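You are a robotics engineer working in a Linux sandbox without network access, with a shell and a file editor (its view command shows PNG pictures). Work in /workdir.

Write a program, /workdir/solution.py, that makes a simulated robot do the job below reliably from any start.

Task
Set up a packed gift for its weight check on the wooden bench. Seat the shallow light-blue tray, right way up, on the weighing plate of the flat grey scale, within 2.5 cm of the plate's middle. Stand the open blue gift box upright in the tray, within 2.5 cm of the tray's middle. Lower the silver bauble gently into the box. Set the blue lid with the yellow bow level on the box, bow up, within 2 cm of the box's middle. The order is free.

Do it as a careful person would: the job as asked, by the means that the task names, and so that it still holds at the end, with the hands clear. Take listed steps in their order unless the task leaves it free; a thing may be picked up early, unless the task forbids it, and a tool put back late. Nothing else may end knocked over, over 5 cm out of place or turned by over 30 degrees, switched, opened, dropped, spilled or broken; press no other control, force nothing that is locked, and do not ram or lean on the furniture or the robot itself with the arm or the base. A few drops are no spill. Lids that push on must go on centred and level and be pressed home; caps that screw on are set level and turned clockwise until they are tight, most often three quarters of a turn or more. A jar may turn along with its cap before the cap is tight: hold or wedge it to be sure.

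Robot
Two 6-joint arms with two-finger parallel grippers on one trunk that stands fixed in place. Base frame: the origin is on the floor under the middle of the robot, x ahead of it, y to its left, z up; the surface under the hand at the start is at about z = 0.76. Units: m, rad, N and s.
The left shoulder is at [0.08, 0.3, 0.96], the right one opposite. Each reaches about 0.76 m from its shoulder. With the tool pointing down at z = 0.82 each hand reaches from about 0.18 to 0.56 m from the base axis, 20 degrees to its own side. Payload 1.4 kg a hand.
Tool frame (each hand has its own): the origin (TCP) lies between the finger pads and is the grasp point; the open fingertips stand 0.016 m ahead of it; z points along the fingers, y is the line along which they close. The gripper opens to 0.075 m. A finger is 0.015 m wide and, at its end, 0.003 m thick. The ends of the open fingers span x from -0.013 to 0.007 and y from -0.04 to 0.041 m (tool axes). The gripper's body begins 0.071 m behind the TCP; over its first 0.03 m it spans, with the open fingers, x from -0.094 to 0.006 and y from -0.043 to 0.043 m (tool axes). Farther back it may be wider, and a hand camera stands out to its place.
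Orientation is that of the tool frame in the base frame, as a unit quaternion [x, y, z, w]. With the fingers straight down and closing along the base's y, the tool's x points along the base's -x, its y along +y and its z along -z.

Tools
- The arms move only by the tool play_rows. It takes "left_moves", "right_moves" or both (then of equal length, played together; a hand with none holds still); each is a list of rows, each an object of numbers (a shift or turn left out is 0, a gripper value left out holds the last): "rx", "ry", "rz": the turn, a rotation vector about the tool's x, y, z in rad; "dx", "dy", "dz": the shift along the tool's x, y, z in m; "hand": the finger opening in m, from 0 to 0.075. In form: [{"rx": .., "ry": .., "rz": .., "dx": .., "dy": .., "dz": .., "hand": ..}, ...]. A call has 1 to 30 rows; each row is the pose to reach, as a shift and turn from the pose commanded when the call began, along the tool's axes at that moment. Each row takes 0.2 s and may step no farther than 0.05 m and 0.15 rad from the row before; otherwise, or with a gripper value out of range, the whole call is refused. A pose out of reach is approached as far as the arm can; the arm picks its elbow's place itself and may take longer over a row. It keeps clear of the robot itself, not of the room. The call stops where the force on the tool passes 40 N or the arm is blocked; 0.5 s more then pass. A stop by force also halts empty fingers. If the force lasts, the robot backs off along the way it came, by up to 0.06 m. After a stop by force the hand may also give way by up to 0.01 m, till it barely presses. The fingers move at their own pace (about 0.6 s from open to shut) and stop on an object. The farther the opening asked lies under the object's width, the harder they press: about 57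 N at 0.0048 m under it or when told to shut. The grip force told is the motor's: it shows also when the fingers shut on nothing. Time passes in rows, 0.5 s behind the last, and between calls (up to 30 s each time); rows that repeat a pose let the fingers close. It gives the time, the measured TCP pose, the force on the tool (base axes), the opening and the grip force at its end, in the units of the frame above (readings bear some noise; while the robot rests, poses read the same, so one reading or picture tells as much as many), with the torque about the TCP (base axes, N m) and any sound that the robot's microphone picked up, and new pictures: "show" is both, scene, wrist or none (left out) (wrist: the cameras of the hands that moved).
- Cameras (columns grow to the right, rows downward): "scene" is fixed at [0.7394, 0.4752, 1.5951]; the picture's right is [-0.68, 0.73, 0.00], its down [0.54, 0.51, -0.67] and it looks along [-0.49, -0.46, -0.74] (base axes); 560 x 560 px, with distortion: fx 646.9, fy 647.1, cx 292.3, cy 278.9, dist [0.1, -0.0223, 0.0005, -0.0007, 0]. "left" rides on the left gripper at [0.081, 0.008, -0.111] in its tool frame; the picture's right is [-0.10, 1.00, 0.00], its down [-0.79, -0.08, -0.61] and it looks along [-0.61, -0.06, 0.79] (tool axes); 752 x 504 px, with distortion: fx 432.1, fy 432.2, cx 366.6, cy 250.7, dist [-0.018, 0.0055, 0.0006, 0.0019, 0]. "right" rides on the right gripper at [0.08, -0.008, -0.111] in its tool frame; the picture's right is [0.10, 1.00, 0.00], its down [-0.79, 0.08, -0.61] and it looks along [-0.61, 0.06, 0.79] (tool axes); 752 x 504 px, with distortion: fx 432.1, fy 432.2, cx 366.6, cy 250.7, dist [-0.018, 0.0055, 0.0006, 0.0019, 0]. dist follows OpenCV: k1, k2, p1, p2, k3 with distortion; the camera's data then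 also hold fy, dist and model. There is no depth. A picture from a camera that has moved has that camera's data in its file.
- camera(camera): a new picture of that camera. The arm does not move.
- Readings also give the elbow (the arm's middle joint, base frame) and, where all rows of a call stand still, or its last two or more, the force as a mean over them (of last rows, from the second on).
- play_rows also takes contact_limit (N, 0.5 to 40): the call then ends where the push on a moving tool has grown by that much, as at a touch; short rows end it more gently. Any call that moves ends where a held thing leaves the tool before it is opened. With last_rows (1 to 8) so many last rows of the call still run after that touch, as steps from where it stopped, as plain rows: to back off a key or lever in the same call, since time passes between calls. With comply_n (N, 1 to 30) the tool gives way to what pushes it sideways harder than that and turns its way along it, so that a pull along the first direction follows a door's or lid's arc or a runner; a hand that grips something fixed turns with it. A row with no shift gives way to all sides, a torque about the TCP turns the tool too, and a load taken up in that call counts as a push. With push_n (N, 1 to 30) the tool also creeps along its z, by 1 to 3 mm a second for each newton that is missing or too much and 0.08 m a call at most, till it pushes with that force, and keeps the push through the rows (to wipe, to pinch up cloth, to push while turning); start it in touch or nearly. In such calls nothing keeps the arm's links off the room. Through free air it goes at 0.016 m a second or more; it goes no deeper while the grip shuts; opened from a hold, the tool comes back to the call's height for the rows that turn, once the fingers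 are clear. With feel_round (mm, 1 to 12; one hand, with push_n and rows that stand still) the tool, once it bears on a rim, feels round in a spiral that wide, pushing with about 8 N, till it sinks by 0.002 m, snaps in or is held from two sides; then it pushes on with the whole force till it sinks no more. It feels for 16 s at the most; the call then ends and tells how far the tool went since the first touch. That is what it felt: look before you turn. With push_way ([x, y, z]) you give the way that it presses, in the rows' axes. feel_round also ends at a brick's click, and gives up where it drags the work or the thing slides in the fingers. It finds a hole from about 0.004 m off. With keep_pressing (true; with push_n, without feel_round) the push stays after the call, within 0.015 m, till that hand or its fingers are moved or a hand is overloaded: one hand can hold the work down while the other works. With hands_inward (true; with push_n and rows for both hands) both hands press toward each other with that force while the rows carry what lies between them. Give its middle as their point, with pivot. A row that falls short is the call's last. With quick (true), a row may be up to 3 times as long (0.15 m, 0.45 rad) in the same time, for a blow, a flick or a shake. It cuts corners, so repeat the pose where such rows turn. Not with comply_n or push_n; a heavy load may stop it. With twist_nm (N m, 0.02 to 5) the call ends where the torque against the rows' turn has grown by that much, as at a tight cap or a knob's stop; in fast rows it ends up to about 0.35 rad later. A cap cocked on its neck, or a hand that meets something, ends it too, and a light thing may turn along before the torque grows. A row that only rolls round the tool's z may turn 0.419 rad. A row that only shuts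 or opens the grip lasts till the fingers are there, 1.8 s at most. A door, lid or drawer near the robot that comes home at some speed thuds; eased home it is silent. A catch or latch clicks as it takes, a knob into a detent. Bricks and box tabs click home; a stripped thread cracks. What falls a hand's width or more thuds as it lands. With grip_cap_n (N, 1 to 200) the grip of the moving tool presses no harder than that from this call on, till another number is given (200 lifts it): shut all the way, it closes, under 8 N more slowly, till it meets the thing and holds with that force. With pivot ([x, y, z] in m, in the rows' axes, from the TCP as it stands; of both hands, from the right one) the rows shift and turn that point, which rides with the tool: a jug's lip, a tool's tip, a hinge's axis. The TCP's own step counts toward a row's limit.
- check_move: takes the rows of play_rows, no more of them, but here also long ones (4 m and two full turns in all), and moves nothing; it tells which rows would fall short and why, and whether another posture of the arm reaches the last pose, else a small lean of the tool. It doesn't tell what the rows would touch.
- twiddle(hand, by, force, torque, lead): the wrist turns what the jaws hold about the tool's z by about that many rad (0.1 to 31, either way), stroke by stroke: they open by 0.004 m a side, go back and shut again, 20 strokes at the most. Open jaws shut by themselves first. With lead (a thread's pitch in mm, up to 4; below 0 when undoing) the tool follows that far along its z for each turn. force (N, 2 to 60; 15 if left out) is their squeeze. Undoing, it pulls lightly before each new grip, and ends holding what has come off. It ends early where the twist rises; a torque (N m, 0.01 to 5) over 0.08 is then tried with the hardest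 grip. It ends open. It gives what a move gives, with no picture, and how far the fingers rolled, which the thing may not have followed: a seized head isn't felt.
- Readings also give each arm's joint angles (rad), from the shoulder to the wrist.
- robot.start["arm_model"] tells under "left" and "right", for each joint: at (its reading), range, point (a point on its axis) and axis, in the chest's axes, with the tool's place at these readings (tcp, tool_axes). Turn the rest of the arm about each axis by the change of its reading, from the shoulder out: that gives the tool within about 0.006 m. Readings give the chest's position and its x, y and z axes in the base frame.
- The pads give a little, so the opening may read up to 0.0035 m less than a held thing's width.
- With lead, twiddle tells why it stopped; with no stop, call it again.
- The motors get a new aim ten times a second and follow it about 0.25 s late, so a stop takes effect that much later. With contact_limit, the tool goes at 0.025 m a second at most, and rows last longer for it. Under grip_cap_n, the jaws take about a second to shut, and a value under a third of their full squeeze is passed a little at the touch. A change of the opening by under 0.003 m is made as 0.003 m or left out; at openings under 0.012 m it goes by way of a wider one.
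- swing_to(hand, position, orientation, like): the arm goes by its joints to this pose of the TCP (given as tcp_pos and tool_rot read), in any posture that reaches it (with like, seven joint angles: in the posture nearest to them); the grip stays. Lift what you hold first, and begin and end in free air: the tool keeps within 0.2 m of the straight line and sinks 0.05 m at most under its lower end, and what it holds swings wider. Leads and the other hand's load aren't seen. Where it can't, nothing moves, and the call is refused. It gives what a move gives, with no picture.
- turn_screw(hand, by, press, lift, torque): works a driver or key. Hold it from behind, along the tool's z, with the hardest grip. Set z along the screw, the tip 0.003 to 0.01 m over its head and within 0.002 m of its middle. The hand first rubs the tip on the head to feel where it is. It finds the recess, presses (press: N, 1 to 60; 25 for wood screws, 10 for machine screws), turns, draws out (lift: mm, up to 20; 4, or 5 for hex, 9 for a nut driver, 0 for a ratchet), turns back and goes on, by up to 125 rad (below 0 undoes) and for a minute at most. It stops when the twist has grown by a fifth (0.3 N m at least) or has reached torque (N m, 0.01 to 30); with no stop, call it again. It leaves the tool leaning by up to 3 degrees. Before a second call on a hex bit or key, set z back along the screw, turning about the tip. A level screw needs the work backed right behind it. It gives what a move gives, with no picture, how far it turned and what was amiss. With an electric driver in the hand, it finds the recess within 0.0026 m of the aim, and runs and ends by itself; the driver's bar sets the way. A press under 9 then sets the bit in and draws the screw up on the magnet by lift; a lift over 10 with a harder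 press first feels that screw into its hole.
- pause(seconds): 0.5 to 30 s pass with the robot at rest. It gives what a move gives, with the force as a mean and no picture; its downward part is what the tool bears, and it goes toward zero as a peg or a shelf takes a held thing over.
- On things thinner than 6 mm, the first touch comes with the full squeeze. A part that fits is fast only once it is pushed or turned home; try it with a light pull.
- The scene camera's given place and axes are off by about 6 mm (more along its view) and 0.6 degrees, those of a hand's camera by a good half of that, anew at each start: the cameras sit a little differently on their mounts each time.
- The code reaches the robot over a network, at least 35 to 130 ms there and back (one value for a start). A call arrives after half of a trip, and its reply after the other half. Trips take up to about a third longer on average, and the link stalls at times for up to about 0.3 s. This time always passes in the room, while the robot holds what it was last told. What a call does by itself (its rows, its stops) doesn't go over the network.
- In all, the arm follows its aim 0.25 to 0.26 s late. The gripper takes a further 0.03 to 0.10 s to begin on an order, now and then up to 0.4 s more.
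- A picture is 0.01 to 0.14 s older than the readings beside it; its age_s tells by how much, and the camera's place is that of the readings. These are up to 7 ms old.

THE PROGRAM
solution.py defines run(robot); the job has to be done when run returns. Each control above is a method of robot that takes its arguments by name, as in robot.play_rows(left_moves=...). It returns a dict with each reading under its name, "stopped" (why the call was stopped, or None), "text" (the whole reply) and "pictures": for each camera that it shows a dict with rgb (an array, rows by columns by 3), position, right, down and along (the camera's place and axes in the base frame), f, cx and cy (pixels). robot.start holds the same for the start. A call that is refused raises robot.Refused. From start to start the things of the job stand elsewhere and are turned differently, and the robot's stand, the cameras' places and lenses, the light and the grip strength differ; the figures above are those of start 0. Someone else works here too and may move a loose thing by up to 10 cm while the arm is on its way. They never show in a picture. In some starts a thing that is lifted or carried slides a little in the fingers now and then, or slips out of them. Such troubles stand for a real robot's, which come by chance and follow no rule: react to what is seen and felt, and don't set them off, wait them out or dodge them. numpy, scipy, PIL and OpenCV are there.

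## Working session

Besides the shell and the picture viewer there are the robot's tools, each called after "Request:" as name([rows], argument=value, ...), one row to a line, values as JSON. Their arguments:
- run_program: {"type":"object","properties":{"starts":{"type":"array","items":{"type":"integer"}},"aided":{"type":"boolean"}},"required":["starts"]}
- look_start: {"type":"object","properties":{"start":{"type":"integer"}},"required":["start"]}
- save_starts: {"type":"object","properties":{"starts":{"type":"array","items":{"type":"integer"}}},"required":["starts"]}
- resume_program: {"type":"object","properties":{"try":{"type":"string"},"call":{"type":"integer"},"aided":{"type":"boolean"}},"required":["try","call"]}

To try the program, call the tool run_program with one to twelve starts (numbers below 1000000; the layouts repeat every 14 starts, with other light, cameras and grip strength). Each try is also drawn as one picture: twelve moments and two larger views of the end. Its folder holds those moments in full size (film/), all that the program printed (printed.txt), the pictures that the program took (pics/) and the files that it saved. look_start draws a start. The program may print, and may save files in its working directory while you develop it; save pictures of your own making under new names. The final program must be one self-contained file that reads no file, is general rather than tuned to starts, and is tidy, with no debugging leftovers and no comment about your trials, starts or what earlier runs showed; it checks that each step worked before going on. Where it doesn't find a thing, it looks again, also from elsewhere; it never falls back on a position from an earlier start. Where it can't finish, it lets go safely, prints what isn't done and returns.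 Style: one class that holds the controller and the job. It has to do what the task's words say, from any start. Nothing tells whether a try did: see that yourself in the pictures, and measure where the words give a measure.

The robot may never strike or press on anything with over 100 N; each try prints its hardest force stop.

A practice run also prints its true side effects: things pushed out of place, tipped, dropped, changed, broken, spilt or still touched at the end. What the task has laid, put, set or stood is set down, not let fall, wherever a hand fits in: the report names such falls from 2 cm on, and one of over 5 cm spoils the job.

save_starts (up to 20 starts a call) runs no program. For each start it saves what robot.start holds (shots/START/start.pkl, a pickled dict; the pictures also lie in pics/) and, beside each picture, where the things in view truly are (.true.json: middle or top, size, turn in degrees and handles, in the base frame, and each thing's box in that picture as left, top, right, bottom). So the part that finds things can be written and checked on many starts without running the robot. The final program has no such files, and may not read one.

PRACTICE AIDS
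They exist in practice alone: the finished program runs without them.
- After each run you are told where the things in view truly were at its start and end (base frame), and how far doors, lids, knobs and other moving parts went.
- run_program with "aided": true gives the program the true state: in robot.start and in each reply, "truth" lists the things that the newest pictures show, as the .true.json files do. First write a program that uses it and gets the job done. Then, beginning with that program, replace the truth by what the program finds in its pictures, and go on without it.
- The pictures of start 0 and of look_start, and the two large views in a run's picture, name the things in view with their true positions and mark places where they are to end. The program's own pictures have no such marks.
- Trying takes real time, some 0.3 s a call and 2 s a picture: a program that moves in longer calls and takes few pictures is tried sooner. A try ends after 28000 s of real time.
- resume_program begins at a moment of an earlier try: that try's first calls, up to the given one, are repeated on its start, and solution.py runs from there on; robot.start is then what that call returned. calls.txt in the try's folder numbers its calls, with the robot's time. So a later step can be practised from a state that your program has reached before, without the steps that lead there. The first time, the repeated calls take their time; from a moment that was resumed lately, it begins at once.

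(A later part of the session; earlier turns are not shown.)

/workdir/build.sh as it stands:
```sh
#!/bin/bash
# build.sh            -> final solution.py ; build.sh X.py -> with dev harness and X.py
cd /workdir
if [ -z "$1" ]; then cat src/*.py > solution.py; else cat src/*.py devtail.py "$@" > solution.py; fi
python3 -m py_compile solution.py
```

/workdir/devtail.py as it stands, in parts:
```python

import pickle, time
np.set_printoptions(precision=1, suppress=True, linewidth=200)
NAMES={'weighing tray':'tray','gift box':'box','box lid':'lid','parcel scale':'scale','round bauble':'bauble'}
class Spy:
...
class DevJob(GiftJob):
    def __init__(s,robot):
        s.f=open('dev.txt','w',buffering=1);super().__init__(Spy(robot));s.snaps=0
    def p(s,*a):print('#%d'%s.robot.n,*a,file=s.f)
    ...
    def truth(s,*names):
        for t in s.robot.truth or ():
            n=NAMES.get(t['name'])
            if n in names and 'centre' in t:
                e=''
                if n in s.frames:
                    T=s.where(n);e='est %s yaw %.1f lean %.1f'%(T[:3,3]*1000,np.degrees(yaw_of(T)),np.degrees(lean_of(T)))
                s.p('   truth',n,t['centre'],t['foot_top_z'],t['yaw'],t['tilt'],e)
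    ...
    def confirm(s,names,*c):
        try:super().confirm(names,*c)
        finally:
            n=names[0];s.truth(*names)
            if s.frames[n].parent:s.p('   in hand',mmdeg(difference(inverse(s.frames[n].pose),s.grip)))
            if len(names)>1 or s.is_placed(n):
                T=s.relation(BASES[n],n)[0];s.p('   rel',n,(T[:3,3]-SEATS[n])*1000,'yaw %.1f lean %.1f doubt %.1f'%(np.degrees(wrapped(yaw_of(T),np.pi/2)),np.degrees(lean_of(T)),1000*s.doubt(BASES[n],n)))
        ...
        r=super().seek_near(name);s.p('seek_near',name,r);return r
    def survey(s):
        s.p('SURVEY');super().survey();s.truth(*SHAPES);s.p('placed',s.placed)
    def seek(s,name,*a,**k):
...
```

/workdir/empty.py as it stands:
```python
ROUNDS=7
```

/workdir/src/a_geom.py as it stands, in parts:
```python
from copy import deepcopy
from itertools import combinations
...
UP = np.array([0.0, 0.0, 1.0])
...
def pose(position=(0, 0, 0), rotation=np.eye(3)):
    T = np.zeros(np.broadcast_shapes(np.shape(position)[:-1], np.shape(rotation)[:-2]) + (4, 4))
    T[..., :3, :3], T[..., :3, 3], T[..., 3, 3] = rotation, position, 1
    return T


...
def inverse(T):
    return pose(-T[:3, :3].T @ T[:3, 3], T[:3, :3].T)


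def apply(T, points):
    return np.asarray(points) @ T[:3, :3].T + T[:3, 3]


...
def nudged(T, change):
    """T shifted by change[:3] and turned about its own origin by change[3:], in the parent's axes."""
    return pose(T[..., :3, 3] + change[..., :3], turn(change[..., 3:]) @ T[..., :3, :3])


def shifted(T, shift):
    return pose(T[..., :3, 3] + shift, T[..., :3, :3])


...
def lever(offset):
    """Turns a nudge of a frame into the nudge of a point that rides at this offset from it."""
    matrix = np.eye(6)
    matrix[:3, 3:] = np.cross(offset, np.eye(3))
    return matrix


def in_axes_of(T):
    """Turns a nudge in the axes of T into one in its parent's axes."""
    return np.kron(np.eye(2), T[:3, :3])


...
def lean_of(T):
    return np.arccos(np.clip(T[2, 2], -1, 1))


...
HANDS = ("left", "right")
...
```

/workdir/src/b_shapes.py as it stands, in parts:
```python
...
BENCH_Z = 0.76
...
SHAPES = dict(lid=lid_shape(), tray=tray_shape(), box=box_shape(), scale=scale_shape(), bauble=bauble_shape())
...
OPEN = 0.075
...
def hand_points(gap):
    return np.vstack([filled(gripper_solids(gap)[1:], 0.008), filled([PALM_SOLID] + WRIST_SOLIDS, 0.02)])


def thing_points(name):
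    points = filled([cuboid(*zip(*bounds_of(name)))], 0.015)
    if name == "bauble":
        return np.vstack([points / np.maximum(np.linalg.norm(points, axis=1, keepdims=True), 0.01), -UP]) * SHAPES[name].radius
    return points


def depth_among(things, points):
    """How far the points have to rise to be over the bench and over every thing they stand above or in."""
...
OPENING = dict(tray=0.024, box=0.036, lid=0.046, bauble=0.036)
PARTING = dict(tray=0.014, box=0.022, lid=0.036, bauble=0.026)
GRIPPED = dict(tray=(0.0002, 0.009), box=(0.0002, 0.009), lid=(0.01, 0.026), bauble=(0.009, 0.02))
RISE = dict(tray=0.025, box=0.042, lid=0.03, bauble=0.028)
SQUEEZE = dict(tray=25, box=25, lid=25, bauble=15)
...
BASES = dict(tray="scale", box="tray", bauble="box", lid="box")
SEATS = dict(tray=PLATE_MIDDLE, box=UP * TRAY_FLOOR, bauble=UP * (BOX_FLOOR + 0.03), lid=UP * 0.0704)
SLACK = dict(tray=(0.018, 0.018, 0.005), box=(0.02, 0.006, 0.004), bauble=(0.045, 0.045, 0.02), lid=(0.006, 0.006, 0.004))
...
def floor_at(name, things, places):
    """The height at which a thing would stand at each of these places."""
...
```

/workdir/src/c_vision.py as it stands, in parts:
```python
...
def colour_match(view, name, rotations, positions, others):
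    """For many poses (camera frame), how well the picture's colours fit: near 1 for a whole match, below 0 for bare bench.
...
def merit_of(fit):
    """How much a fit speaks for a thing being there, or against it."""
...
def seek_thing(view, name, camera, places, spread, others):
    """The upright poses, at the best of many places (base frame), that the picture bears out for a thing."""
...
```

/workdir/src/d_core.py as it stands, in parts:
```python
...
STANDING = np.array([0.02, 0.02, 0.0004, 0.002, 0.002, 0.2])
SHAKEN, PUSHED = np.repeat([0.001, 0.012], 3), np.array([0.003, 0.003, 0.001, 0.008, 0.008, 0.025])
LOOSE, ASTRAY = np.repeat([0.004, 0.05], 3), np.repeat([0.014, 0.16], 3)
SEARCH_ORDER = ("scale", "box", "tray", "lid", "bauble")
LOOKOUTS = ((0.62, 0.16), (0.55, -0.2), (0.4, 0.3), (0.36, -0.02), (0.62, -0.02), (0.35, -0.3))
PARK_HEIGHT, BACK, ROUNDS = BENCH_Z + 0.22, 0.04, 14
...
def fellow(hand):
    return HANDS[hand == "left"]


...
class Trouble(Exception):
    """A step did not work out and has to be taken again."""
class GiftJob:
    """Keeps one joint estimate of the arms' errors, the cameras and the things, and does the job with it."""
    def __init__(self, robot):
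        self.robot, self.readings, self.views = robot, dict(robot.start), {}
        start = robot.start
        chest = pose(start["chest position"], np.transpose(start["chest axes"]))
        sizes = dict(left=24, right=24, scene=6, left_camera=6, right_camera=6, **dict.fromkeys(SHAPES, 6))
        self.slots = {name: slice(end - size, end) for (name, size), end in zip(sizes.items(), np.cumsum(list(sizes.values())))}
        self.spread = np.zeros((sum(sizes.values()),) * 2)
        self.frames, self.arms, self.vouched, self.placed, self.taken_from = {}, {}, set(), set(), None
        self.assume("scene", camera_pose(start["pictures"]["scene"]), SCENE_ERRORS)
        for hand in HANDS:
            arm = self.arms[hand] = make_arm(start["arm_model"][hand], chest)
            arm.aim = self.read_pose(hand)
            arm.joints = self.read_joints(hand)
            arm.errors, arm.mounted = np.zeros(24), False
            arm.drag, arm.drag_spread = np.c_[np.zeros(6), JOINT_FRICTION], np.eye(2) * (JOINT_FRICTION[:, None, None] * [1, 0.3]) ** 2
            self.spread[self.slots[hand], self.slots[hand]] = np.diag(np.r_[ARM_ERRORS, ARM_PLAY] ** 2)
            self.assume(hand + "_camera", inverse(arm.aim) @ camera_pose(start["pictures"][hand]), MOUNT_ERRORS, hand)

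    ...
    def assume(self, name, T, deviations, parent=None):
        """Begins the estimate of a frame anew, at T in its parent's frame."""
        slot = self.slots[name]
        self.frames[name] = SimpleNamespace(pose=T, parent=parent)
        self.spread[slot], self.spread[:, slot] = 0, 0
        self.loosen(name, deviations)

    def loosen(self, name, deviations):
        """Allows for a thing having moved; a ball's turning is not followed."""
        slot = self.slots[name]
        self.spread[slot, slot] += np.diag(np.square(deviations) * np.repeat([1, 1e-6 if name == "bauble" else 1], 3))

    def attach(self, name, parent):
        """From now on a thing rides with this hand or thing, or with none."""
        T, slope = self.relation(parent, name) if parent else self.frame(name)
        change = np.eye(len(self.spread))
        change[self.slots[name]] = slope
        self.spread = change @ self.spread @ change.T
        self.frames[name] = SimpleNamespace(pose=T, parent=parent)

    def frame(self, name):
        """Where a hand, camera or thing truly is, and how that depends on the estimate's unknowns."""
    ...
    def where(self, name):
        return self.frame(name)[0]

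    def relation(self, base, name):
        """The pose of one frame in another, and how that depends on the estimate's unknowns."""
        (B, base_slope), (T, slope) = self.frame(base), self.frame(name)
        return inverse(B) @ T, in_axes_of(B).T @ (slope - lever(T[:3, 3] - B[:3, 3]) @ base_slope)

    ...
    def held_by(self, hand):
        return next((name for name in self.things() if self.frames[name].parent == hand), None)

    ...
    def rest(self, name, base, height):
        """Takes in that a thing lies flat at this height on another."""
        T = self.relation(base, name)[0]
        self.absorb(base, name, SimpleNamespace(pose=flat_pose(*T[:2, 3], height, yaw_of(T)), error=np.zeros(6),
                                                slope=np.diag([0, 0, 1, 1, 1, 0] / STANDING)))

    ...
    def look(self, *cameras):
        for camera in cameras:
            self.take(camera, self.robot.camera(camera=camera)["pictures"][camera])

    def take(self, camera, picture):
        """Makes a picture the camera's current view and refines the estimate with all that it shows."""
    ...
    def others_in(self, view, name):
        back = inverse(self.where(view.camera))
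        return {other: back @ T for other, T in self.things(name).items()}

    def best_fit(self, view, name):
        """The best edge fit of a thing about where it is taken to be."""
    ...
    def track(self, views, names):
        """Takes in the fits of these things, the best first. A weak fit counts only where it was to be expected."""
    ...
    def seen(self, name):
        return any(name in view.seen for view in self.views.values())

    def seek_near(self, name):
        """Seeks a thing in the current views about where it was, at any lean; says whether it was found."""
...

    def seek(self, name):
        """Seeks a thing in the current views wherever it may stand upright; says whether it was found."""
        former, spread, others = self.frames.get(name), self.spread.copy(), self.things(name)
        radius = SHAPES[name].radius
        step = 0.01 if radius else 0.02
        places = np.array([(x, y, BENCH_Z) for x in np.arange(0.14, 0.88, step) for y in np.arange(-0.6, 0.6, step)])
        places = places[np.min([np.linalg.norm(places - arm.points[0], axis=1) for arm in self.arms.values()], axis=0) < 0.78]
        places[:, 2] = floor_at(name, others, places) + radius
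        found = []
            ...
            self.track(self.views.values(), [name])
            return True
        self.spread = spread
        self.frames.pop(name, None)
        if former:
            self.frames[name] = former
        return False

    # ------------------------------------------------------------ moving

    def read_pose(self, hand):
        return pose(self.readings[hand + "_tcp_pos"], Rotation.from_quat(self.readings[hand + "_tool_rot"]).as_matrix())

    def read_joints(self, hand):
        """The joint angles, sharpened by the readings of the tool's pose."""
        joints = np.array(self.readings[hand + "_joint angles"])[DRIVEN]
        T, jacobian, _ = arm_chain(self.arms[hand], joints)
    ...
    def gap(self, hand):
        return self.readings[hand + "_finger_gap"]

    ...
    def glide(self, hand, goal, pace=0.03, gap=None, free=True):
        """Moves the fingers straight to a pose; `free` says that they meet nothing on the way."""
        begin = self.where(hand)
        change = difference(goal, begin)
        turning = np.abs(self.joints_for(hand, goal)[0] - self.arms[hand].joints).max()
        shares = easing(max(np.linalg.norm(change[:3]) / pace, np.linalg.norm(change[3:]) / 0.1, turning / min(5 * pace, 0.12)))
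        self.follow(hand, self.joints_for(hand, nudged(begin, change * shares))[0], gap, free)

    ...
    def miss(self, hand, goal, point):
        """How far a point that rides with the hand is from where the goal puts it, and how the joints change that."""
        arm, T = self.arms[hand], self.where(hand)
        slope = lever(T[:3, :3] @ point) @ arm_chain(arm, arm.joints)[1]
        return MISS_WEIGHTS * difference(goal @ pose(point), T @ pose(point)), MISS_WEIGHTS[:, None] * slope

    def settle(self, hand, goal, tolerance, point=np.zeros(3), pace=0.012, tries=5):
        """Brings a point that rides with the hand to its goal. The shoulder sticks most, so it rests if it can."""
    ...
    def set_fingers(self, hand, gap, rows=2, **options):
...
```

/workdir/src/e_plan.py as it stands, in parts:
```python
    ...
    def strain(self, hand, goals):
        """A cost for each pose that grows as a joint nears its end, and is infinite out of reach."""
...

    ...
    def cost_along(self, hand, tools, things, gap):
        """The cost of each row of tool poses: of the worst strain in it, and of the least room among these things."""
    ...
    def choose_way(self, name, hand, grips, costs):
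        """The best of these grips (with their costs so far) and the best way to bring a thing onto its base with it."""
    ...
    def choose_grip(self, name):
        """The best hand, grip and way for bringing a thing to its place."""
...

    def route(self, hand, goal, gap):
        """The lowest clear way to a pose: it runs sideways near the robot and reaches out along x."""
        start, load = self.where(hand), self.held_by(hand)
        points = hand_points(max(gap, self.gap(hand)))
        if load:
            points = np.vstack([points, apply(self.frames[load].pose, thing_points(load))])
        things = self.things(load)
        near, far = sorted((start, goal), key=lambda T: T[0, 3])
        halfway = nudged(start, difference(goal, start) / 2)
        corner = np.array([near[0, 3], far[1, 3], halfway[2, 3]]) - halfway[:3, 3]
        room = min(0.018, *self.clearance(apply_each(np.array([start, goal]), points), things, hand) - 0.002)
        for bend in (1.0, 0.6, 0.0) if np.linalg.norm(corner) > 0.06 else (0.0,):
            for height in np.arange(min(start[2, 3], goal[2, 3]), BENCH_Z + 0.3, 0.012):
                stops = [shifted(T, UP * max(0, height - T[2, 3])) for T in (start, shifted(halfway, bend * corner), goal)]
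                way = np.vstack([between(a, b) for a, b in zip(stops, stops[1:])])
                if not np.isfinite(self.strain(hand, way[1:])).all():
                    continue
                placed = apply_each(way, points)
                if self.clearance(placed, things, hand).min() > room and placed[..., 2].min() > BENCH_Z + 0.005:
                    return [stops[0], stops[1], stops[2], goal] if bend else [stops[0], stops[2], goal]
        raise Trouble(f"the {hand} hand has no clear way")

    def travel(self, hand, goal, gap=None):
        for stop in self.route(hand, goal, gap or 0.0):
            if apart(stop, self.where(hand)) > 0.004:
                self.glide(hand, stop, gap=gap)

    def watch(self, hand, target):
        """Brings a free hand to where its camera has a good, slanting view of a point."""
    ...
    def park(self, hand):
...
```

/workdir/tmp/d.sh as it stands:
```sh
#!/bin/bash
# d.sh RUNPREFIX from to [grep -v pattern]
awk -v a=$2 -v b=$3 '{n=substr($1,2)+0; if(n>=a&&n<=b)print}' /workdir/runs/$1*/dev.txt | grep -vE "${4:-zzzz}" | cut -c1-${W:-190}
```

```bash
cd /workdir; python3 - <<'EOF'
def sub(path, old, new, count=1):
    s=open(path).read()
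    assert s.count(old)>=1, (path, old)
    open(path,'w').write(s.replace(old,new,count))
s=open('src/d_core.py').read()
a=s.index('    def seek(self, name):');b=s.index('    # ------------------------------------------------------------ moving')
s=s[:a]+'''    def sightings(self, name):
        """The upright poses, anywhere within reach, at which the current views seem to show a thing."""
        radius = SHAPES[name].radius
        step = 0.01 if radius else 0.02
        places = np.array([(x, y, BENCH_Z) for x in np.arange(0.14, 0.88, step) for y in np.arange(-0.6, 0.6, step)])
        places = places[np.min([np.linalg.norm(places - arm.points[0], axis=1) for arm in self.arms.values()], axis=0) < 0.78]
        places[:, 2] = floor_at(name, self.things(name), places) + radius
        found = []
        for view in self.views.values():
            camera, slope = self.frame(view.camera)

            def spread_at(place):
                moved, back = lever(place - camera[:3, 3]) @ slope, in_axes_of(camera).T
                return back @ (np.diag(0.6 * STANDING) ** 2 + moved @ self.spread @ moved.T) @ back.T

            found += seek_thing(view, name, camera, places, spread_at, self.others_in(view, name))
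        return found

    def seek(self, name):
        """Seeks a thing in the current views, upright anywhere or at any lean near where it was; says whether it was found."""
        guesses = [(T, STANDING) for T in self.sightings(name)] + [(T, ASTRAY) for other, T in self.things().items() if other == name]
        former = self.frames, self.arms, self.spread, self.vouched

        def restore():
            self.frames, self.arms, self.spread, self.vouched = deepcopy(former)
            for view in self.views.values():
                view.seen.pop(name, None)

        def suppose(T, deviations):
            restore()
            self.assume(name, T, deviations)
            self.vouched.discard(name)
            self.track(self.views.values(), [name])
            return sum(merit_of(view.seen.get(name) or self.best_fit(view, name)) for view in self.views.values())

        merits = [suppose(*guess) for guess in guesses]
        if max(merits, default=0) > (45 if SHAPES[name].radius else 60):
            suppose(*guesses[np.argmax(merits)])
        else:
            restore()
        return self.seen(name)

'''+s[b:]
open('src/d_core.py','w').write(s)
sub('src/d_core.py','self.frames, self.arms, self.vouched, self.placed, self.taken_from = {}, {}, set(), set(), None','self.frames, self.arms, self.vouched, self.placed, self.taken_at = {}, {}, set(), set(), None')

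sub('src/e_plan.py','''        start, load = self.where(hand), self.held_by(hand)
        points = hand_points(max(gap, self.gap(hand)))
        if load:
            points = np.vstack([points, apply(self.frames[load].pose, thing_points(load))])
        things = self.things(load)
''','''        start, points, things = self.where(hand), self.bulk(hand, gap), self.things(self.held_by(hand))
''')
sub('src/e_plan.py','''    def route(self, hand, goal, gap):''','''    def bulk(self, hand, gap=0.0):
        """Points (tool frame) that fill a hand and what it holds."""
        points, load = hand_points(max(gap, self.gap(hand))), self.held_by(hand)
        return np.vstack([points, apply(self.frames[load].pose, thing_points(load))]) if load else points

    def depth(self, hand):
        """How deep a hand or its load reaches in among the things under it; below 0 where it is over them."""
        return depth_among(self.things(self.held_by(hand)), apply(self.where(hand), self.bulk(hand)))

    def withdraw(self, hand):
        """Lifts a hand out from among things; where it cannot reach straight up, it leans back as it rises."""
        T, rise = self.where(hand), self.depth(hand) + 0.014
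        if rise > 0.006:
            outward = (T[:3, 3] - self.arms[hand].points[0]) * [1, 1, 0]
            outward /= np.linalg.norm(outward)
            goals = nudged(T, np.array([np.r_[UP * rise - outward * back, np.cross(outward, UP) * lean]
                                        for back, lean in ((0, 0), (0, 0.08), (0, 0.16), (0.01, 0.16), (0.03, 0.16))]))
            self.glide(hand, goals[np.argmin(np.minimum(self.strain(hand, goals), 9) + 0.5 * np.arange(len(goals)))], 0.015)

    def route(self, hand, goal, gap):''')
sub('src/e_plan.py','''    def travel(self, hand, goal, gap=None):
''','''    def travel(self, hand, goal, gap=None):
        self.withdraw(hand)
''')
EOF
cat > src/f_job.py <<'EOF'

    # ------------------------------------------------------------ finding

    def find(self, name):
        """Looks for a thing from one place after another, till a hand's camera has vouched for it."""
        targets = [self.where(name)[:3, 3]] if name in self.frames else []
        for target in targets + [np.array([x, y, BENCH_Z]) for x, y in LOOKOUTS]:
            hand = HANDS[int(target[1] < 0)]
            self.park(fellow(hand))
            try:
                self.watch(hand, target)
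            except Trouble:
                continue
            self.look(hand)
            if (self.seen(name) or self.seek(name)) and name in self.vouched:
                return self.park(hand)
        raise Trouble(f"the {name} is nowhere to be seen")

    def confirm(self, names, *cameras):
        self.look(*cameras)
        for name in names:
            if not self.seen(name) and not self.seek_near(name):
                raise Trouble(f"the {name} is not where it was")

    def is_placed(self, name):
        T = self.relation(BASES[name], name)[0]
        return (np.abs(T[:3, 3] - SEATS[name]) < SLACK[name]).all() and (name == "bauble" or lean_of(T) < 0.04)

    def is_gone(self, name):
        """Whether the current views show something else where a thing should be."""
        match = 0
        for view in self.views.values():
            T = self.relation(view.camera, name)[0]
            match += colour_match(view, name, T[None, :3, :3], T[None, :3, 3], self.others_in(view, name))[0][0]
        return match < -0.1

    def survey(self):
        """Clears the hands away, looks at everything and notes which things are in their places."""
        for hand in HANDS:
            self.let_go(hand)
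        for hand in sorted(HANDS, key=lambda hand: self.where(hand)[0, 3]):
            self.park(hand)
        self.look("scene", *HANDS)
        built_in = {BASES[name] for name in self.placed} | self.placed
        lost = [name for name in SEARCH_ORDER if not self.seen(name) and (name not in built_in or self.is_gone(name))]
        lost = [name for name in lost if not self.seek(name)]
        for name in SEARCH_ORDER:
            if name in lost or name not in self.vouched:
                self.find(name)
        placed = {name for name in BASES if self.is_placed(name)}
        for name in placed - self.placed:
            self.rest(name, BASES[name], SEATS[name][2])
            self.attach(name, BASES[name])
        self.placed = placed

    # ------------------------------------------------------------ handling

    def holds(self, hand, name):
        least, most = GRIPPED[name]
        return least <= self.gap(hand) < most and self.readings[hand + "_grip_force"] > 4

    def pick(self, name, hand, grip):
        def above(rise, back=0.0):
            return shifted(self.where(name) @ grip @ pose((0, 0, -back)), UP * rise)

        self.travel(hand, above(RISE[name], BACK), OPENING[name])
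        self.confirm([name], hand)
        for rise, tolerance in ((RISE[name], 0.002), (0.0, 0.0013)):
            for _ in range(3):
                if not np.isfinite(self.cost_along(hand, above(rise)[None, None], self.things(name), OPENING[name])[0]):
                    raise Trouble(f"the {hand} hand cannot get at the {name}")
                self.settle(hand, above(rise), tolerance)
                self.confirm([name], "scene", hand)
                if np.linalg.norm(self.miss(hand, above(rise), np.zeros(3))[0]) < 2 * tolerance:
                    break
            else:
                raise Trouble(f"the {hand} hand does not come to the {name}")
        self.taken_at = self.where(hand)
        self.set_fingers(hand, 0.0, 6, grip_cap_n=SQUEEZE[name])
        self.loosen(name, LOOSE)
        self.attach(name, hand)
        if not self.holds(hand, name):
            raise Trouble(f"the {hand} hand did not get hold of the {name}")
        self.glide(hand, shifted(self.where(hand), UP * 0.02), 0.012)
        self.loosen(name, LOOSE)
        self.confirm([name], "scene", hand)

    def tool_for(self, name, place):
        """The hand's pose that has a held thing at this place in the frame of its base."""
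        return self.where(BASES[name]) @ place @ inverse(self.frames[name].pose)

    def steer(self, name, hand, way, stage, cameras, tolerance):
        """Brings a held thing to a stage of its way, by what the cameras show of it and its base."""
        def aim():
            return self.tool_for(name, way.poses[stage]), apply(self.frames[name].pose, way.lead)

        for _ in range(4):
            goal, lead = aim()
            self.settle(hand, goal, tolerance, lead)
            self.loosen(name, SHAKEN)
            self.confirm([] if name == "bauble" and stage else [name, BASES[name]], *cameras)
            if np.linalg.norm(self.miss(hand, *aim())[0]) < 1.7 * tolerance:
                return
        raise Trouble(f"the {name} does not come over its place")

    def touch_down(self, hand, goal):
        """Lowers a held thing till it bears; at the goal it would just touch."""
        for depth in (0.002, 0.004, 0.006):
            self.glide(hand, shifted(goal, -UP * depth), 0.005, free=False)
            if self.where(hand)[2, 3] < goal[2, 3] + 0.001:
                break

    def fit_in(self, name, hand, way, cameras):
        """Slides a leaning thing till its low side bears and brings it level; says whether it went in."""
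        base = self.where(BASES[name])
        for place in way.poses[2:4]:
            self.glide(hand, base @ place @ inverse(self.frames[name].pose), 0.004, free=False)
        self.loosen(name, LOOSE / 2)
        for under in self.placed:
            self.loosen(under, PUSHED)
        self.confirm([name, BASES[name]], *cameras)
        T = self.relation(BASES[name], name)[0]
        return (np.abs(T[:2, 3] - SEATS[name][:2]) < SLACK[name][:2]).all() and lean_of(T) < 0.04

    def release(self, name, hand):
        self.set_fingers(hand, min(max(PARTING[name], self.gap(hand) + 0.012), OPEN), 3)
        self.attach(name, None)
        self.loosen(name, LOOSE)
        self.withdraw(hand)

    def bring(self, name):
        plan = self.choose_grip(name)
        hand, close_fit = plan.hand, name in ("box", "lid")
        self.pick(name, hand, plan.grip)
        plan = self.choose_way(name, hand, inverse(self.frames[name].pose)[None], 0.0)
        if not np.isfinite(plan.cost):
            raise Trouble(f"the {name} hangs so that it cannot be brought to its place")
        way, cameras = plan.way, ("scene", fellow(hand) if close_fit else hand)
        self.travel(hand, self.tool_for(name, way.poses[0]))
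        if close_fit:
            self.watch(fellow(hand), apply(self.where(BASES[name]), SEATS[name]))
        self.loosen(name, LOOSE / 2)
        self.confirm([name, BASES[name]], *cameras)
        for _ in range(3):
            self.steer(name, hand, way, 0, cameras, 0.002)
            self.steer(name, hand, way, 1, cameras, 0.0014 if close_fit else 0.002)
            if not close_fit or self.fit_in(name, hand, way, cameras):
                break
        else:
            raise Trouble(f"the {name} does not go in")
        self.touch_down(hand, self.tool_for(name, way.poses[-1]))
        self.release(name, hand)
        self.look(*cameras)

    def let_go(self, hand):
        """Sets down what a hand still holds: where it was taken up if there is a way there, else where it is."""
        name = self.held_by(hand)
        if name and self.holds(hand, name):
            with suppress(Trouble):
                self.park(fellow(hand))
                self.travel(hand, shifted(self.taken_at, UP * RISE[name]))
            self.touch_down(hand, shifted(self.where(hand), UP * min(self.depth(hand), 0)))
        if name:
            self.release(name, hand)

    # ------------------------------------------------------------ the job

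    def say(self, text):
        print(text)

    def begin(self):
        for camera, picture in self.robot.start["pictures"].items():
            self.take(camera, picture)
        for name in SEARCH_ORDER:
            self.seek(name)

    def run(self):
        self.begin()
        for rounds_left in range(ROUNDS, -1, -1):
            try:
                self.survey()
                waiting = [name for name in BASES if name not in self.placed]
                if not waiting or not rounds_left:
                    break
                self.bring(waiting[0])
            except (Trouble, self.robot.Refused) as trouble:
                self.say(f"Trouble: {trouble}.")
        waiting = [name for name in BASES if name not in self.placed]
        self.say(f"Not in place: {', '.join(waiting)}." if waiting else "The gift is packed and stands on the scale.")


def run(robot):
    GiftJob(robot).run()
EOF
sed -i 's/^from copy import deepcopy/from contextlib import suppress\nfrom copy import deepcopy/' src/a_geom.py
python3 - <<'EOF'
s=open('/workdir/devtail.py').read()
s=s.replace('''    def survey(s):
        s.p('SURVEY');super().survey();''','''    def begin(s):
        if not RESUME:return super().begin()
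        import glob
        s.frames,s.arms,s.spread,s.readings,s.vouched,s.placed,s.taken_at=pickle.load(open(glob.glob('/workdir/runs/%s*'%RESUME[0])[0]+'/state%03d.pkl'%RESUME[1],'rb'));s.robot.n=RESUME[1]
    def survey(s):
        pickle.dump((s.frames,s.arms,s.spread,{k:v for k,v in s.readings.items() if k!='pictures'},s.vouched,s.placed,s.taken_at),open('state%03d.pkl'%s.robot.n,'wb'))
        s.p('SURVEY');super().survey();''')
s=s.replace('''        s.f=open('dev.txt','w',buffering=1);super().__init__(Spy(robot));s.snaps=0''','''        s.f=open('dev.txt','w',buffering=1);spy=Spy(robot)
        if RESUME:spy.start=pickle.load(open('/workdir/shots/0/start.pkl','rb'))
        super().__init__(spy);s.grip=np.eye(4)''')
s=s.replace("import pickle, time\n","import pickle, time\nRESUME=None\n")
s=s.replace('''            n=names[0];s.truth(*names)
            if s.frames[n].parent:''','''          if names:
            n=names[0];s.truth(*names)
            if s.frames[n].parent in HANDS:''')
s=s.replace("s.p('placed',s.placed)","s.p('placed',s.placed,*['%s %s %.1f'%(n,(s.relation(BASES[n],n)[0][:3,3]-SEATS[n])*1000,np.degrees(lean_of(s.relation(BASES[n],n)[0]))) for n in s.placed])")
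open('/workdir/devtail.py','w').write(s)
EOF
./build.sh empty.py; cat tmp/t11.py; (time python3 tmp/t11.py 0 14) 2>&1 | tail -22
```

```text
exec(open('/workdir/tmp/off.py').read())
for i in range(int(sys.argv[1]),int(sys.argv[2])):
    t=time.time();j=start_job(i);j.track(j.views.values(),j.things());TP=start_truth(i);out=''
    for n in SHAPES:
        if n in j.frames:
            T=j.where(n);out+=' %s %s %.0f %s|'%(n[:3],((T-TP[n])[:2,3]*1000).round().astype(int),np.degrees(wrapped(yaw_of(T)-yaw_of(TP[n]),SHAPES[n].symmetry or 1e-3)),''.join((c[0].upper() if v.seen[n].strong else c[0])+('%.0f'%v.seen[n].surprise if v.seen[n].surprise>15 else '') for c,v in j.views.items() if n in v.seen))
        else:out+=' %s MISSING|'%n
    print(i,'%.1f'%(time.time()-t),''.join(str(int(a.mounted)) for a in j.arms.values()),out)
0 6.3 11  lid [-6 -1] -0 S| tra [-10   1] 0 SL| box [-4  0] -0 S| sca [-6  0] 0 SR| bau [-5  0] -0 S|
1 5.6 11  lid MISSING| tra [-6 -6] 0 sL| box [-5 -3] 1 SR| sca [-7 -3] 0 SLr| bau [-6 -3] -0 S|
2 7.6 11  lid [ 2 -1] -0 S| tra [-2 -1] -1 L| box [ 3 -1] 1 SR| sca [2 0] 0 SR| bau [2 0] -0 S|
3 7.6 11  lid [ 5 -6] -1 Sr| tra [ 9 -8] -1 SL| box [ 4 -6] -1 SR| sca [ 6 -8] -0 SlR| bau [ 8 -9] 0 S|
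4 6.8 11  lid [ 2 -6] 0 SL| tra [ 2 -7] -0 SL| box [ 1 -7] -0 SR| sca [ 1 -7] 0 SR| bau [ 3 -8] 0 S|
5 6.3 11  lid [0 1] -0 SL| tra [0 2] 0 SL| box [-1  2] 0 SR| sca [-1  2] -0 SLr| bau [0 2] 0 S|
6 5.6 10  lid [ 3 -3] 1 Sr| tray MISSING| box [ 4 -3] 0 SR| sca [ 3 -2] 0 SLr| bau [ 295 -474] 0 |
7 6.4 11  lid [2 1] -0 Sl| tra [2 2] -0 SL| box [-1  0] -0 SR| sca [1 0] -0 SLr| bau [2 0] -0 S|
8 7.5 11  lid [9 3] 0 S| tra [9 2] -0 SL| box [8 3] -1 SR| sca [8 2] -0 SL| bau [9 1] -0 S|
9 3.4 11  lid MISSING| tra [-5 -6] 0 SL| box [0 0] -0 SR| scale MISSING| bauble MISSING|
10 6.3 11  lid [-2  6] -1 Sr| tra [-1  6] -0 SL| box [-3  4] -1 SR| sca [-2  4] -0 SR| bau [0 4] -0 S|
11 4.9 11  lid [1 3] 0 Sr| tra [0 4] 0 SL| box [1 2] -1 Sr| sca [1 3] -0 SlR| bau [2 2] -0 S|
12 6.7 11  lid [0 2] 0 S| tra [-2  3] 0 SL| box [0 3] 0 SR| sca [-1  4] 0 Slr| bau [-1  4] 0 S|
13 6.2 11  lid [-2 -3] -0 Sl| tra [-2 -5] -0 SL| box [-2 -2] -0 SR| sca [-3 -2] 1 SL| bau [-3 -4] -0 S|

real	1m27.577s
user	1m54.022s
sys	0m0.309s
```

```bash
cd /workdir; python3 - <<'EOF'
def sub(path, old, new, count=1):
    s=open(path).read()
    assert s.count(old)>=1, (path, old)
    open(path,'w').write(s.replace(old,new,count))
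sub('src/d_core.py','''            return sum(merit_of(view.seen.get(name) or self.best_fit(view, name)) for view in self.views.values())
''','''            return self.seen(name) * sum(merit_of(view.seen.get(name) or self.best_fit(view, name)) for view in self.views.values())
''')
sub('src/f_job.py','''                return self.park(hand)
''','''                self.park(hand)
                return
''')
EOF
./build.sh empty.py
```

```text
(no output)
```

Request:
run_program(starts=[2], aided=true)

```text
start 2: the program ran to its end; ended at 374 s after 182 calls; force stops 0; side effects: none; picture: runs/012_start2/film.png
truly, at the start (base frame, m): weighing tray middle [0.391, 0.268, 0.766], turned -90.0 degrees; parcel scale pan top [0.558, -0.02, 0.778], turned -90.0 degrees; gift box middle [0.4, -0.258, 0.808], turned 16.0 degrees; weighing tray floor top [0.391, 0.268, 0.762], turned -90.0 degrees; round bauble middle [0.571, 0.139, 0.797], turned -27.0 degrees; gift box top [0.4, -0.258, 0.764], turned 16.0 degrees; box lid middle [0.282, -0.024, 0.786], turned 79.0 degrees; stock card middle [0.525, -0.45, 0.76], turned -87.0 degrees; parcel scale tare button middle [0.454, -0.075, 0.779], slid to -0.0 (shut 0.0, open 0.002); ink pad middle [0.65, -0.38, 0.768], turned -90.0 degrees; tall glitter penguin middle [0.582, 0.351, 0.942], turned -98.0 degrees; parcel scale middle [0.54, -0.02, 0.769], turned -90.0 degrees
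truly, at the end (base frame, m): weighing tray middle [0.554, -0.021, 0.784], turned -90.0 degrees; gift box middle [0.557, -0.017, 0.828], turned 0.0 degrees; box lid middle [0.556, -0.016, 0.877], turned -1.0 degrees; tall glitter penguin middle [0.582, 0.351, 0.942], turned -98.0 degrees; parcel scale tare button middle [0.454, -0.075, 0.779], slid to -0.0 (shut 0.0, open 0.002); stock card middle [0.525, -0.45, 0.76], turned -87.0 degrees; parcel scale middle [0.54, -0.02, 0.769], turned -90.0 degrees; top right bench drawer middle [0.47, 0.12, 0.629], slid to 0.0 (shut 0.0, open 0.42); ink pad middle [0.65, -0.38, 0.768], turned -90.0 degrees
truly, parts that move: parcel scale tare button slides from 0 (shut) to 2 (open) mm: -0 at the start, -0 to -0 on the way, -0 at the end; top right bench drawer slides from 0 (shut) to 420 (open) mm: 0 at the start, 0 to 0 on the way, 0 at the end; middle right bench drawer slides from 0 (shut) to 420 (open) mm: 0 at the start, 0 to 0 on the way, 0 at the end; printer switch turns from 9 (shut) to -9 (open) degrees: 9 at the start, 9 to 9 on the way, 9 at the end; print key slides from 0 (shut) to 2 (open) mm: -0 at the start, -0 to -0 on the way, -0 at the end; printer lid turns from 0 (shut) to 100 (open) degrees: -0 at the start, -0 to -0 on the way, -0 at the end; turntable switch turns from 9 (shut) to -9 (open) degrees: 9 at the start, 9 to 9 on the way, 9 at the end
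The gift is packed and stands on the scale.
```

```bash
cd /workdir; tmp/d.sh 012 125 200 "truth (scale|tray)" | cut -c1-170
```

```text
#125 glide left 13 to [543. -16. 861.] err [ 2.4 -1.7  1.8 -0.6 -0.6  0.1] F [2.6, -1.2, 1.8] gap 0.0136 
#126 fingers left 0.026 {} -> 0.0266 0.1 
#127 glide left 48 to [546. -17. 910.] err [ 2.   1.1  0.6 -0.2 -0.2  0.2] F [-1.6, 1.9, 0.5] gap 0.0266 
#128 look scene pic 57  lid:67/2/0.96/0.84/s0 tray:31/0/0.89/0.91/s3 box:65/0/0.92/0.91/s2 scale:65/0/1.00/0.88/s1 bauble:27/0/0.87/0.91/s0
#129 look left pic 58  box:36/0/1.00/0.97/s0 bauble:56/0/0.88/0.90/s0
#129 SURVEY
#130 glide left 281 to [270. -16. 945.] err [ 2.9  0.6  0.6  0.  -0.2  0.1] F [2.7, -3.6, 1.0] gap 0.0749 
#131 glide left 289 to [270. 270. 980.] err [-0.4 -0.3 -0.6  0.   0.1  0.1] F [-5.1, -0.4, -2.8] gap 0.0749 
#132 look scene pic 59  lid:71/2/0.96/0.84/s0 tray:33/0/0.92/0.91/s3 box:83/0/0.91/0.94/s3 scale:66/0/1.00/0.85/s1 bauble:28/0/0.85/0.79/s4
#133 look left pic 60  lid:109/0/0.97/0.97/s0 (box:14/0/1.00/0.40) scale:30/0/1.00/0.70/s2
#134 look right pic 61  lid:148/4/0.94/0.84/s33 (tray:0/0/0.00/0.91) box:33/0/1.00/0.93/s11 (scale:23/0/0.56/0.53)
#134    truth box [0.551, -0.019, 0.828] [0.78, 0.877] 0.0 0 est [552.4 -18.3 780.3] yaw 0.3 lean 0.0
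#134    truth bauble [0.553, -0.022, 0.821] [0.783, 0.86] -27.0 2 est [554.8 -20.7 814.1] yaw 0.6 lean 0.2
#134    truth lid [0.282, -0.024, 0.786] [0.76, 0.812] 79.0 0 est [281.6 -24.8 758.7] yaw 78.7 lean 0.3
#134 placed {'box', 'tray', 'bauble'} box [ 2.2 -1.2 -0. ] 0.2 tray [ 2.8 -7.5  0. ] 0.4 bauble [ 2.4 -2.4 -0.2] 0.2
#134 PLAN lid right tilt 41 hd 79>0 at [-12.  -0.] c0.88
#135 glide right 224 to [271. -61. 924.] err [-0.2  0.3  0.1  0.1  0.1  0.2] F [-0.7, -3.1, -0.3] gap 0.0458 
#136 glide right 82 to [274. -61. 868.] err [-0.1 -0.2 -0.9 -0.2 -0.  -0.2] F [-0.5, 0.0, 0.3] gap 0.0458 
#137 look right pic 62  lid:166/7/0.90/0.61/s7 (tray:7/0/1.00/0.70) box:38/0/1.00/0.92/s4 scale:97/0/0.98/0.73/s5
#137    truth lid [0.282, -0.024, 0.786] [0.76, 0.812] 79.0 0 est [282.7 -23.2 760.6] yaw 78.7 lean 0.2
#138 glide right 40 to [280. -34. 840.] err [ 1.6  1.2  2.3  0.3 -0.3  0.3] F [-1.2, -2.4, 0.2] gap 0.0458 
#139 settle 2 calls miss 0.4
#140 look scene pic 63  lid:67/2/0.95/0.82/s6 tray:32/0/0.86/0.91/s2 box:86/0/0.95/0.94/s3 scale:59/0/0.89/0.80/s2 bauble:28/0/0.85/0.80/s3
#141 look right pic 64  lid:186/16/0.84/0.48/s5 (tray:18/0/1.00/0.66) box:27/0/0.77/0.88/s3 scale:89/0/0.99/0.75/s2
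#141    truth lid [0.282, -0.024, 0.786] [0.76, 0.812] 79.0 0 est [283.2 -21.7 759.2] yaw 78.7 lean 0.2
#142 glide right 30 to [281. -33. 808.] err [-1.3 -0.2 -0.   0.1  0.2  0.3] F [-0.3, -0.8, 2.2] gap 0.0458 
#143 settle 2 calls miss 1.2
#144 look scene pic 65  lid:62/2/0.91/0.71/s1 tray:33/0/0.89/0.91/s3 box:88/0/0.97/0.94/s3 scale:59/0/0.89/0.80/s1 bauble:27/0/0.82/0.80/s2
#145 look right pic 66  (lid:186/40/0.76/0.23) tray:28/0/1.00/0.58/s3 box:29/0/0.91/0.88/s2 scale:76/0/0.99/0.39/s2
#145    truth lid [0.282, -0.024, 0.786] [0.76, 0.812] 79.0 0 est [283.2 -21.7 759.2] yaw 78.8 lean 0.2
#146 fingers right 0.0 {'grip_cap_n': 25} -> 0.0175 25.9 
#147 glide right 20 to [281. -33. 829.] err [-0.1 -1.5 -0.9 -0.3 -0.1 -0.2] F [-0.8, -0.2, -3.0] gap 0.0175 
#148 look scene pic 67  lid:64/2/0.92/0.81/s2 tray:33/0/0.85/0.91/s2 box:88/0/0.97/0.94/s3 scale:59/0/0.89/0.80/s1 bauble:28/0/0.85/0.80/s2
#149 look right pic 68  (lid:199/31/0.79/0.31) tray:29/0/1.00/0.64/s1 box:28/0/0.85/0.88/s4 scale:85/0/0.99/0.76/s1
#149    truth lid [0.282, -0.026, 0.805] [0.778, 0.831] 72.0 0 est [284.1 -23.5 778.9] yaw 72.6 lean 0.1
#149    in hand [-0.2 -0.4  0.5 -0.4 -0.3  6. ]
#150 glide right 96 to [281. -35. 924.] err [-1.1 -0.1  0.3 -0.   0.   0.2] F [-1.7, -0.9, -2.8] gap 0.0175 
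#151 glide right 64 to [281. -30. 924.] err [-1.3 -0.3 -0.8 -0.2  0.2  0.4] F [1.6, 1.2, 0.2] gap 0.0175 
#152 glide right 259 to [528. -30. 958.] err [-0.7 -0.1 -3.4 -0.2  0.2  0.2] F [-3.9, -2.7, -0.8] gap 0.0175 
#153 glide left 151 to [271. 125. 993.] err [-0.5  0.5 -1.5  0.1  0.2  0. ] F [-1.5, 2.6, -1.4] gap 0.0749 
#154 glide left 166 to [ 431.  125. 1007.] err [ 1.2 -0.5  1.4 -0.2 -0.5  0.3] F [-3.4, 0.9, -1.2] gap 0.0749 
#155 look scene pic 69  lid:49/0/0.92/0.96/s1 tray:30/0/0.81/0.91/s2 box:56/1/0.89/0.81/s2 scale:56/0/0.92/0.80/s1 (bauble:14/0/1.00/0.64)
#156 look left pic 70  lid:69/11/0.82/0.32/s3 (tray:18/0/1.00/0.88) box:112/1/0.98/0.96/s2 scale:52/0/1.00/0.49/s3 bauble:24/0/0.96/0.50/s2
#156    truth box [0.551, -0.019, 0.828] [0.78, 0.877] 0.0 0 est [553.4 -16.2 780.3] yaw 0.3 lean 0.0
#156    truth lid [0.537, -0.029, 0.933] [0.891, 0.976] 0.0 10 est [542.4 -23.  907.7] yaw 0.1 lean 10.1
#156    in hand [ 0.9 -0.9  0.6 -0.3 -0.8  5.9]
#156    rel lid [-11.1  -6.9  57. ] yaw -0.1 lean 10.1 doubt 0.6
#158 settle 2 calls miss 0.3
#159 look scene pic 71  lid:47/0/0.92/0.95/s0 tray:32/0/0.86/0.91/s2 box:49/0/0.79/0.80/s1 scale:55/0/0.90/0.80/s1 (bauble:15/0/1.00/0.76)
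#160 look left pic 72  (lid:70/12/0.80/0.37) (tray:18/0/1.00/0.88) box:120/0/1.00/0.89/s1 scale:52/0/1.00/0.47/s3 bauble:23/0/0.92/0.62/s2
#160    truth box [0.551, -0.019, 0.828] [0.78, 0.877] 0.0 0 est [553.3 -16.1 780.3] yaw 0.2 lean 0.0
#160    truth lid [0.54, -0.03, 0.936] [0.892, 0.98] -1.0 11 est [546.1 -23.5 911.3] yaw -0.4 lean 10.7
#160    in hand [ 0.8 -0.7  0.3 -0.3 -1.   6. ]
#160    rel lid [-7.3 -7.4 60.6] yaw -0.7 lean 10.7 doubt 1.3
#161 glide right 25 to [529. -31. 933.] err [-1.5  0.8 -0.4 -0.1  0.5  0.1] F [-4.2, -3.4, 0.4] gap 0.0175 
#163 settle 3 calls miss 1.1
#164 look scene pic 73  lid:44/1/0.92/0.94/s1 tray:31/0/0.84/0.91/s1 box:47/0/0.80/0.46/s2 scale:54/0/0.96/0.80/s1 (bauble:7/0/1.00/-0.02)
#165 look left pic 74  (lid:68/9/0.83/0.25) (tray:18/0/1.00/0.88) box:94/0/0.99/0.86/s4 scale:52/0/1.00/0.49/s6 (bauble:6/0/1.00/0.25)
#165    truth box [0.551, -0.019, 0.828] [0.78, 0.877] 0.0 0 est [553.3 -16.  780.3] yaw 0.2 lean 0.1
#165    truth lid [0.54, -0.031, 0.911] [0.867, 0.954] 0.0 10 est [545.5 -24.  886. ] yaw -0.2 lean 10.4
#165    in hand [ 0.3  0.1 -0.2 -0.4 -1.1  6.2]
#165    rel lid [-7.9 -8.  35.3] yaw -0.4 lean 10.5 doubt 1.8
#166 glide right 13 to [538. -21. 933.] err [ 0.4 -1.6 -1.5  0.   0.4 -0. ] F [-0.8, -1.1, 0.8] gap 0.0175 
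#168 glide right 29 to [546. -12. 914.] err [ 0.8  0.  -0.4  0.  -0.3 -0.1] F [-4.7, -4.4, -2.0] gap 0.0175 
#169 look scene pic 75  lid:41/1/0.84/0.64/s0 tray:26/0/0.93/0.90/s2 (box:15/0/1.00/0.70) scale:61/0/0.98/0.79/s1
#170 look left pic 76  lid:67/5/0.81/0.53/s5 (tray:8/0/1.00/0.88) box:53/0/0.96/0.93/s1 scale:50/0/1.00/0.77/s18
#170    truth box [0.556, -0.017, 0.828] [0.78, 0.877] 0.0 0 est [558.  -14.6 780.2] yaw -0.4 lean 0.1
#170    truth lid [0.556, -0.016, 0.888] [0.862, 0.915] 0.0 0 est [558.7 -13.9 860.8] yaw -0.2 lean 0.4
#170    in hand [ 0.5  1.7  2.9 -0.4 -0.9  6.5]
#170    rel lid [ 0.6  0.7 10.2] yaw 0.2 lean 0.5 doubt 1.6
#170 FIT_IN lid True
#171 glide right 12 to [548. -12. 901.] err [ 0.8 -1.   1.5  0.3 -0.4 -0.2] F [-0.8, -0.4, 0.6] gap 0.0175 
#172 fingers right 0.036 {} -> 0.0364 0.1 
#173 glide right 31 to [548. -13. 930.] err [ 1.6  1.4 -0.4  0.2 -0.4  0. ] F [-0.7, -0.3, -1.9] gap 0.0364 
#174 look scene pic 77  lid:40/2/0.87/0.52/s1 tray:24/0/0.80/0.91/s1 (box:12/0/0.35/0.40) scale:60/0/0.91/0.63/s2
#175 look left pic 78  lid:77/3/0.84/0.40/s4 (tray:8/0/1.00/0.88) box:43/0/1.00/0.85/s1 scale:50/0/1.00/0.78/s23
#175 SURVEY
#176 glide left 167 to [270. 123. 994.] err [ 0.1  1.1  2.5 -0.  -0.2 -0.2] F [1.4, -0.7, 0.7] gap 0.0749 
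#177 glide left 151 to [270. 270. 980.] err [ 0.5 -0.2 -0.1  0.   0.1 -0. ] F [-0.5, -0.8, -2.3] gap 0.0749 
#178 glide right 283 to [270. -12. 955.] err [ 1.7  0.9  0.9  0.4 -0.6  0.1] F [1.8, 3.1, 1.7] gap 0.0749 
#179 glide right 262 to [ 270. -270.  980.] err [-0.4  0.3  0.1  0.2  0.3 -0.3] F [-1.6, 0.7, -2.1] gap 0.0749 
#180 look scene pic 79  lid:56/1/0.95/0.56/s1 tray:26/0/0.70/0.91/s0 (box:10/0/1.00/0.40) scale:65/0/0.98/0.87/s0
#181 look left pic 80  (box:12/0/1.00/0.40) scale:29/0/0.97/0.40/s1
#182 look right pic 81  tray:24/0/1.00/0.91/s4 box:23/0/1.00/0.85/s4 scale:35/0/1.00/0.85/s2
#182    truth box [0.557, -0.017, 0.828] [0.78, 0.877] 0.0 0 est [557.1 -13.5 779.2] yaw -0.4 lean 0.1
#182    truth lid [0.556, -0.016, 0.877] [0.851, 0.903] -1.0 0 est [558.1 -13.8 849.2] yaw -0.5 lean 0.1
#182 placed {'box', 'tray', 'lid', 'bauble'} box [ 2.7 -0.7 -1.4] 0.5 tray [ 0.8 -3.2  0.3] 0.3 lid [ 0.9 -0.3 -0.4] 0.0 bauble [ 2.6 -2.9 -0.3] 0.2
#182 SAY The gift is packed and stands on the scale.
```

View /workdir/runs/012_start2/film.png

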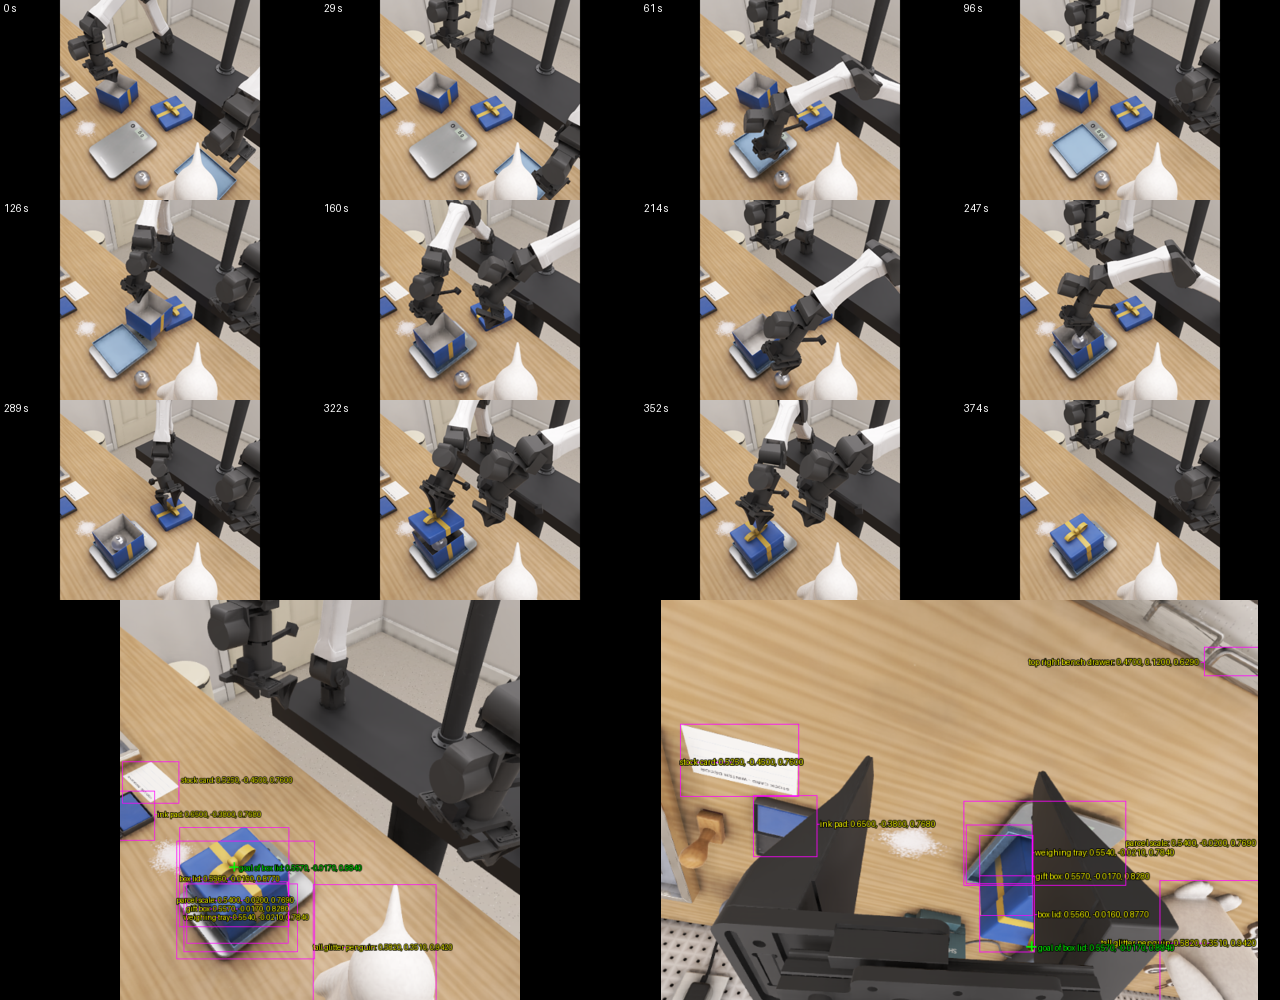

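```bash
cd /workdir; python3 tmp/snap.py 012 160 165 170 175 145 180 lid box
```

```text
160 left  (lid:70/12/0.80/0.28/0.37) box:120/0/1.00/0.26/0.89
165 left  (lid:68/9/0.83/0.11/0.25) box:94/0/0.99/0.15/0.86
170 left  lid:67/5/0.81/0.10/0.53 box:53/0/0.96/0.09/0.93
175 left  lid:77/3/0.84/0.06/0.40 box:43/0/1.00/0.06/0.85
145 right  (lid:186/40/0.76/0.23/0.23) box:29/0/0.91/0.06/0.88
180 scene  lid:56/1/0.95/0.05/0.56 (box:10/0/1.00/0.03/0.40)
```

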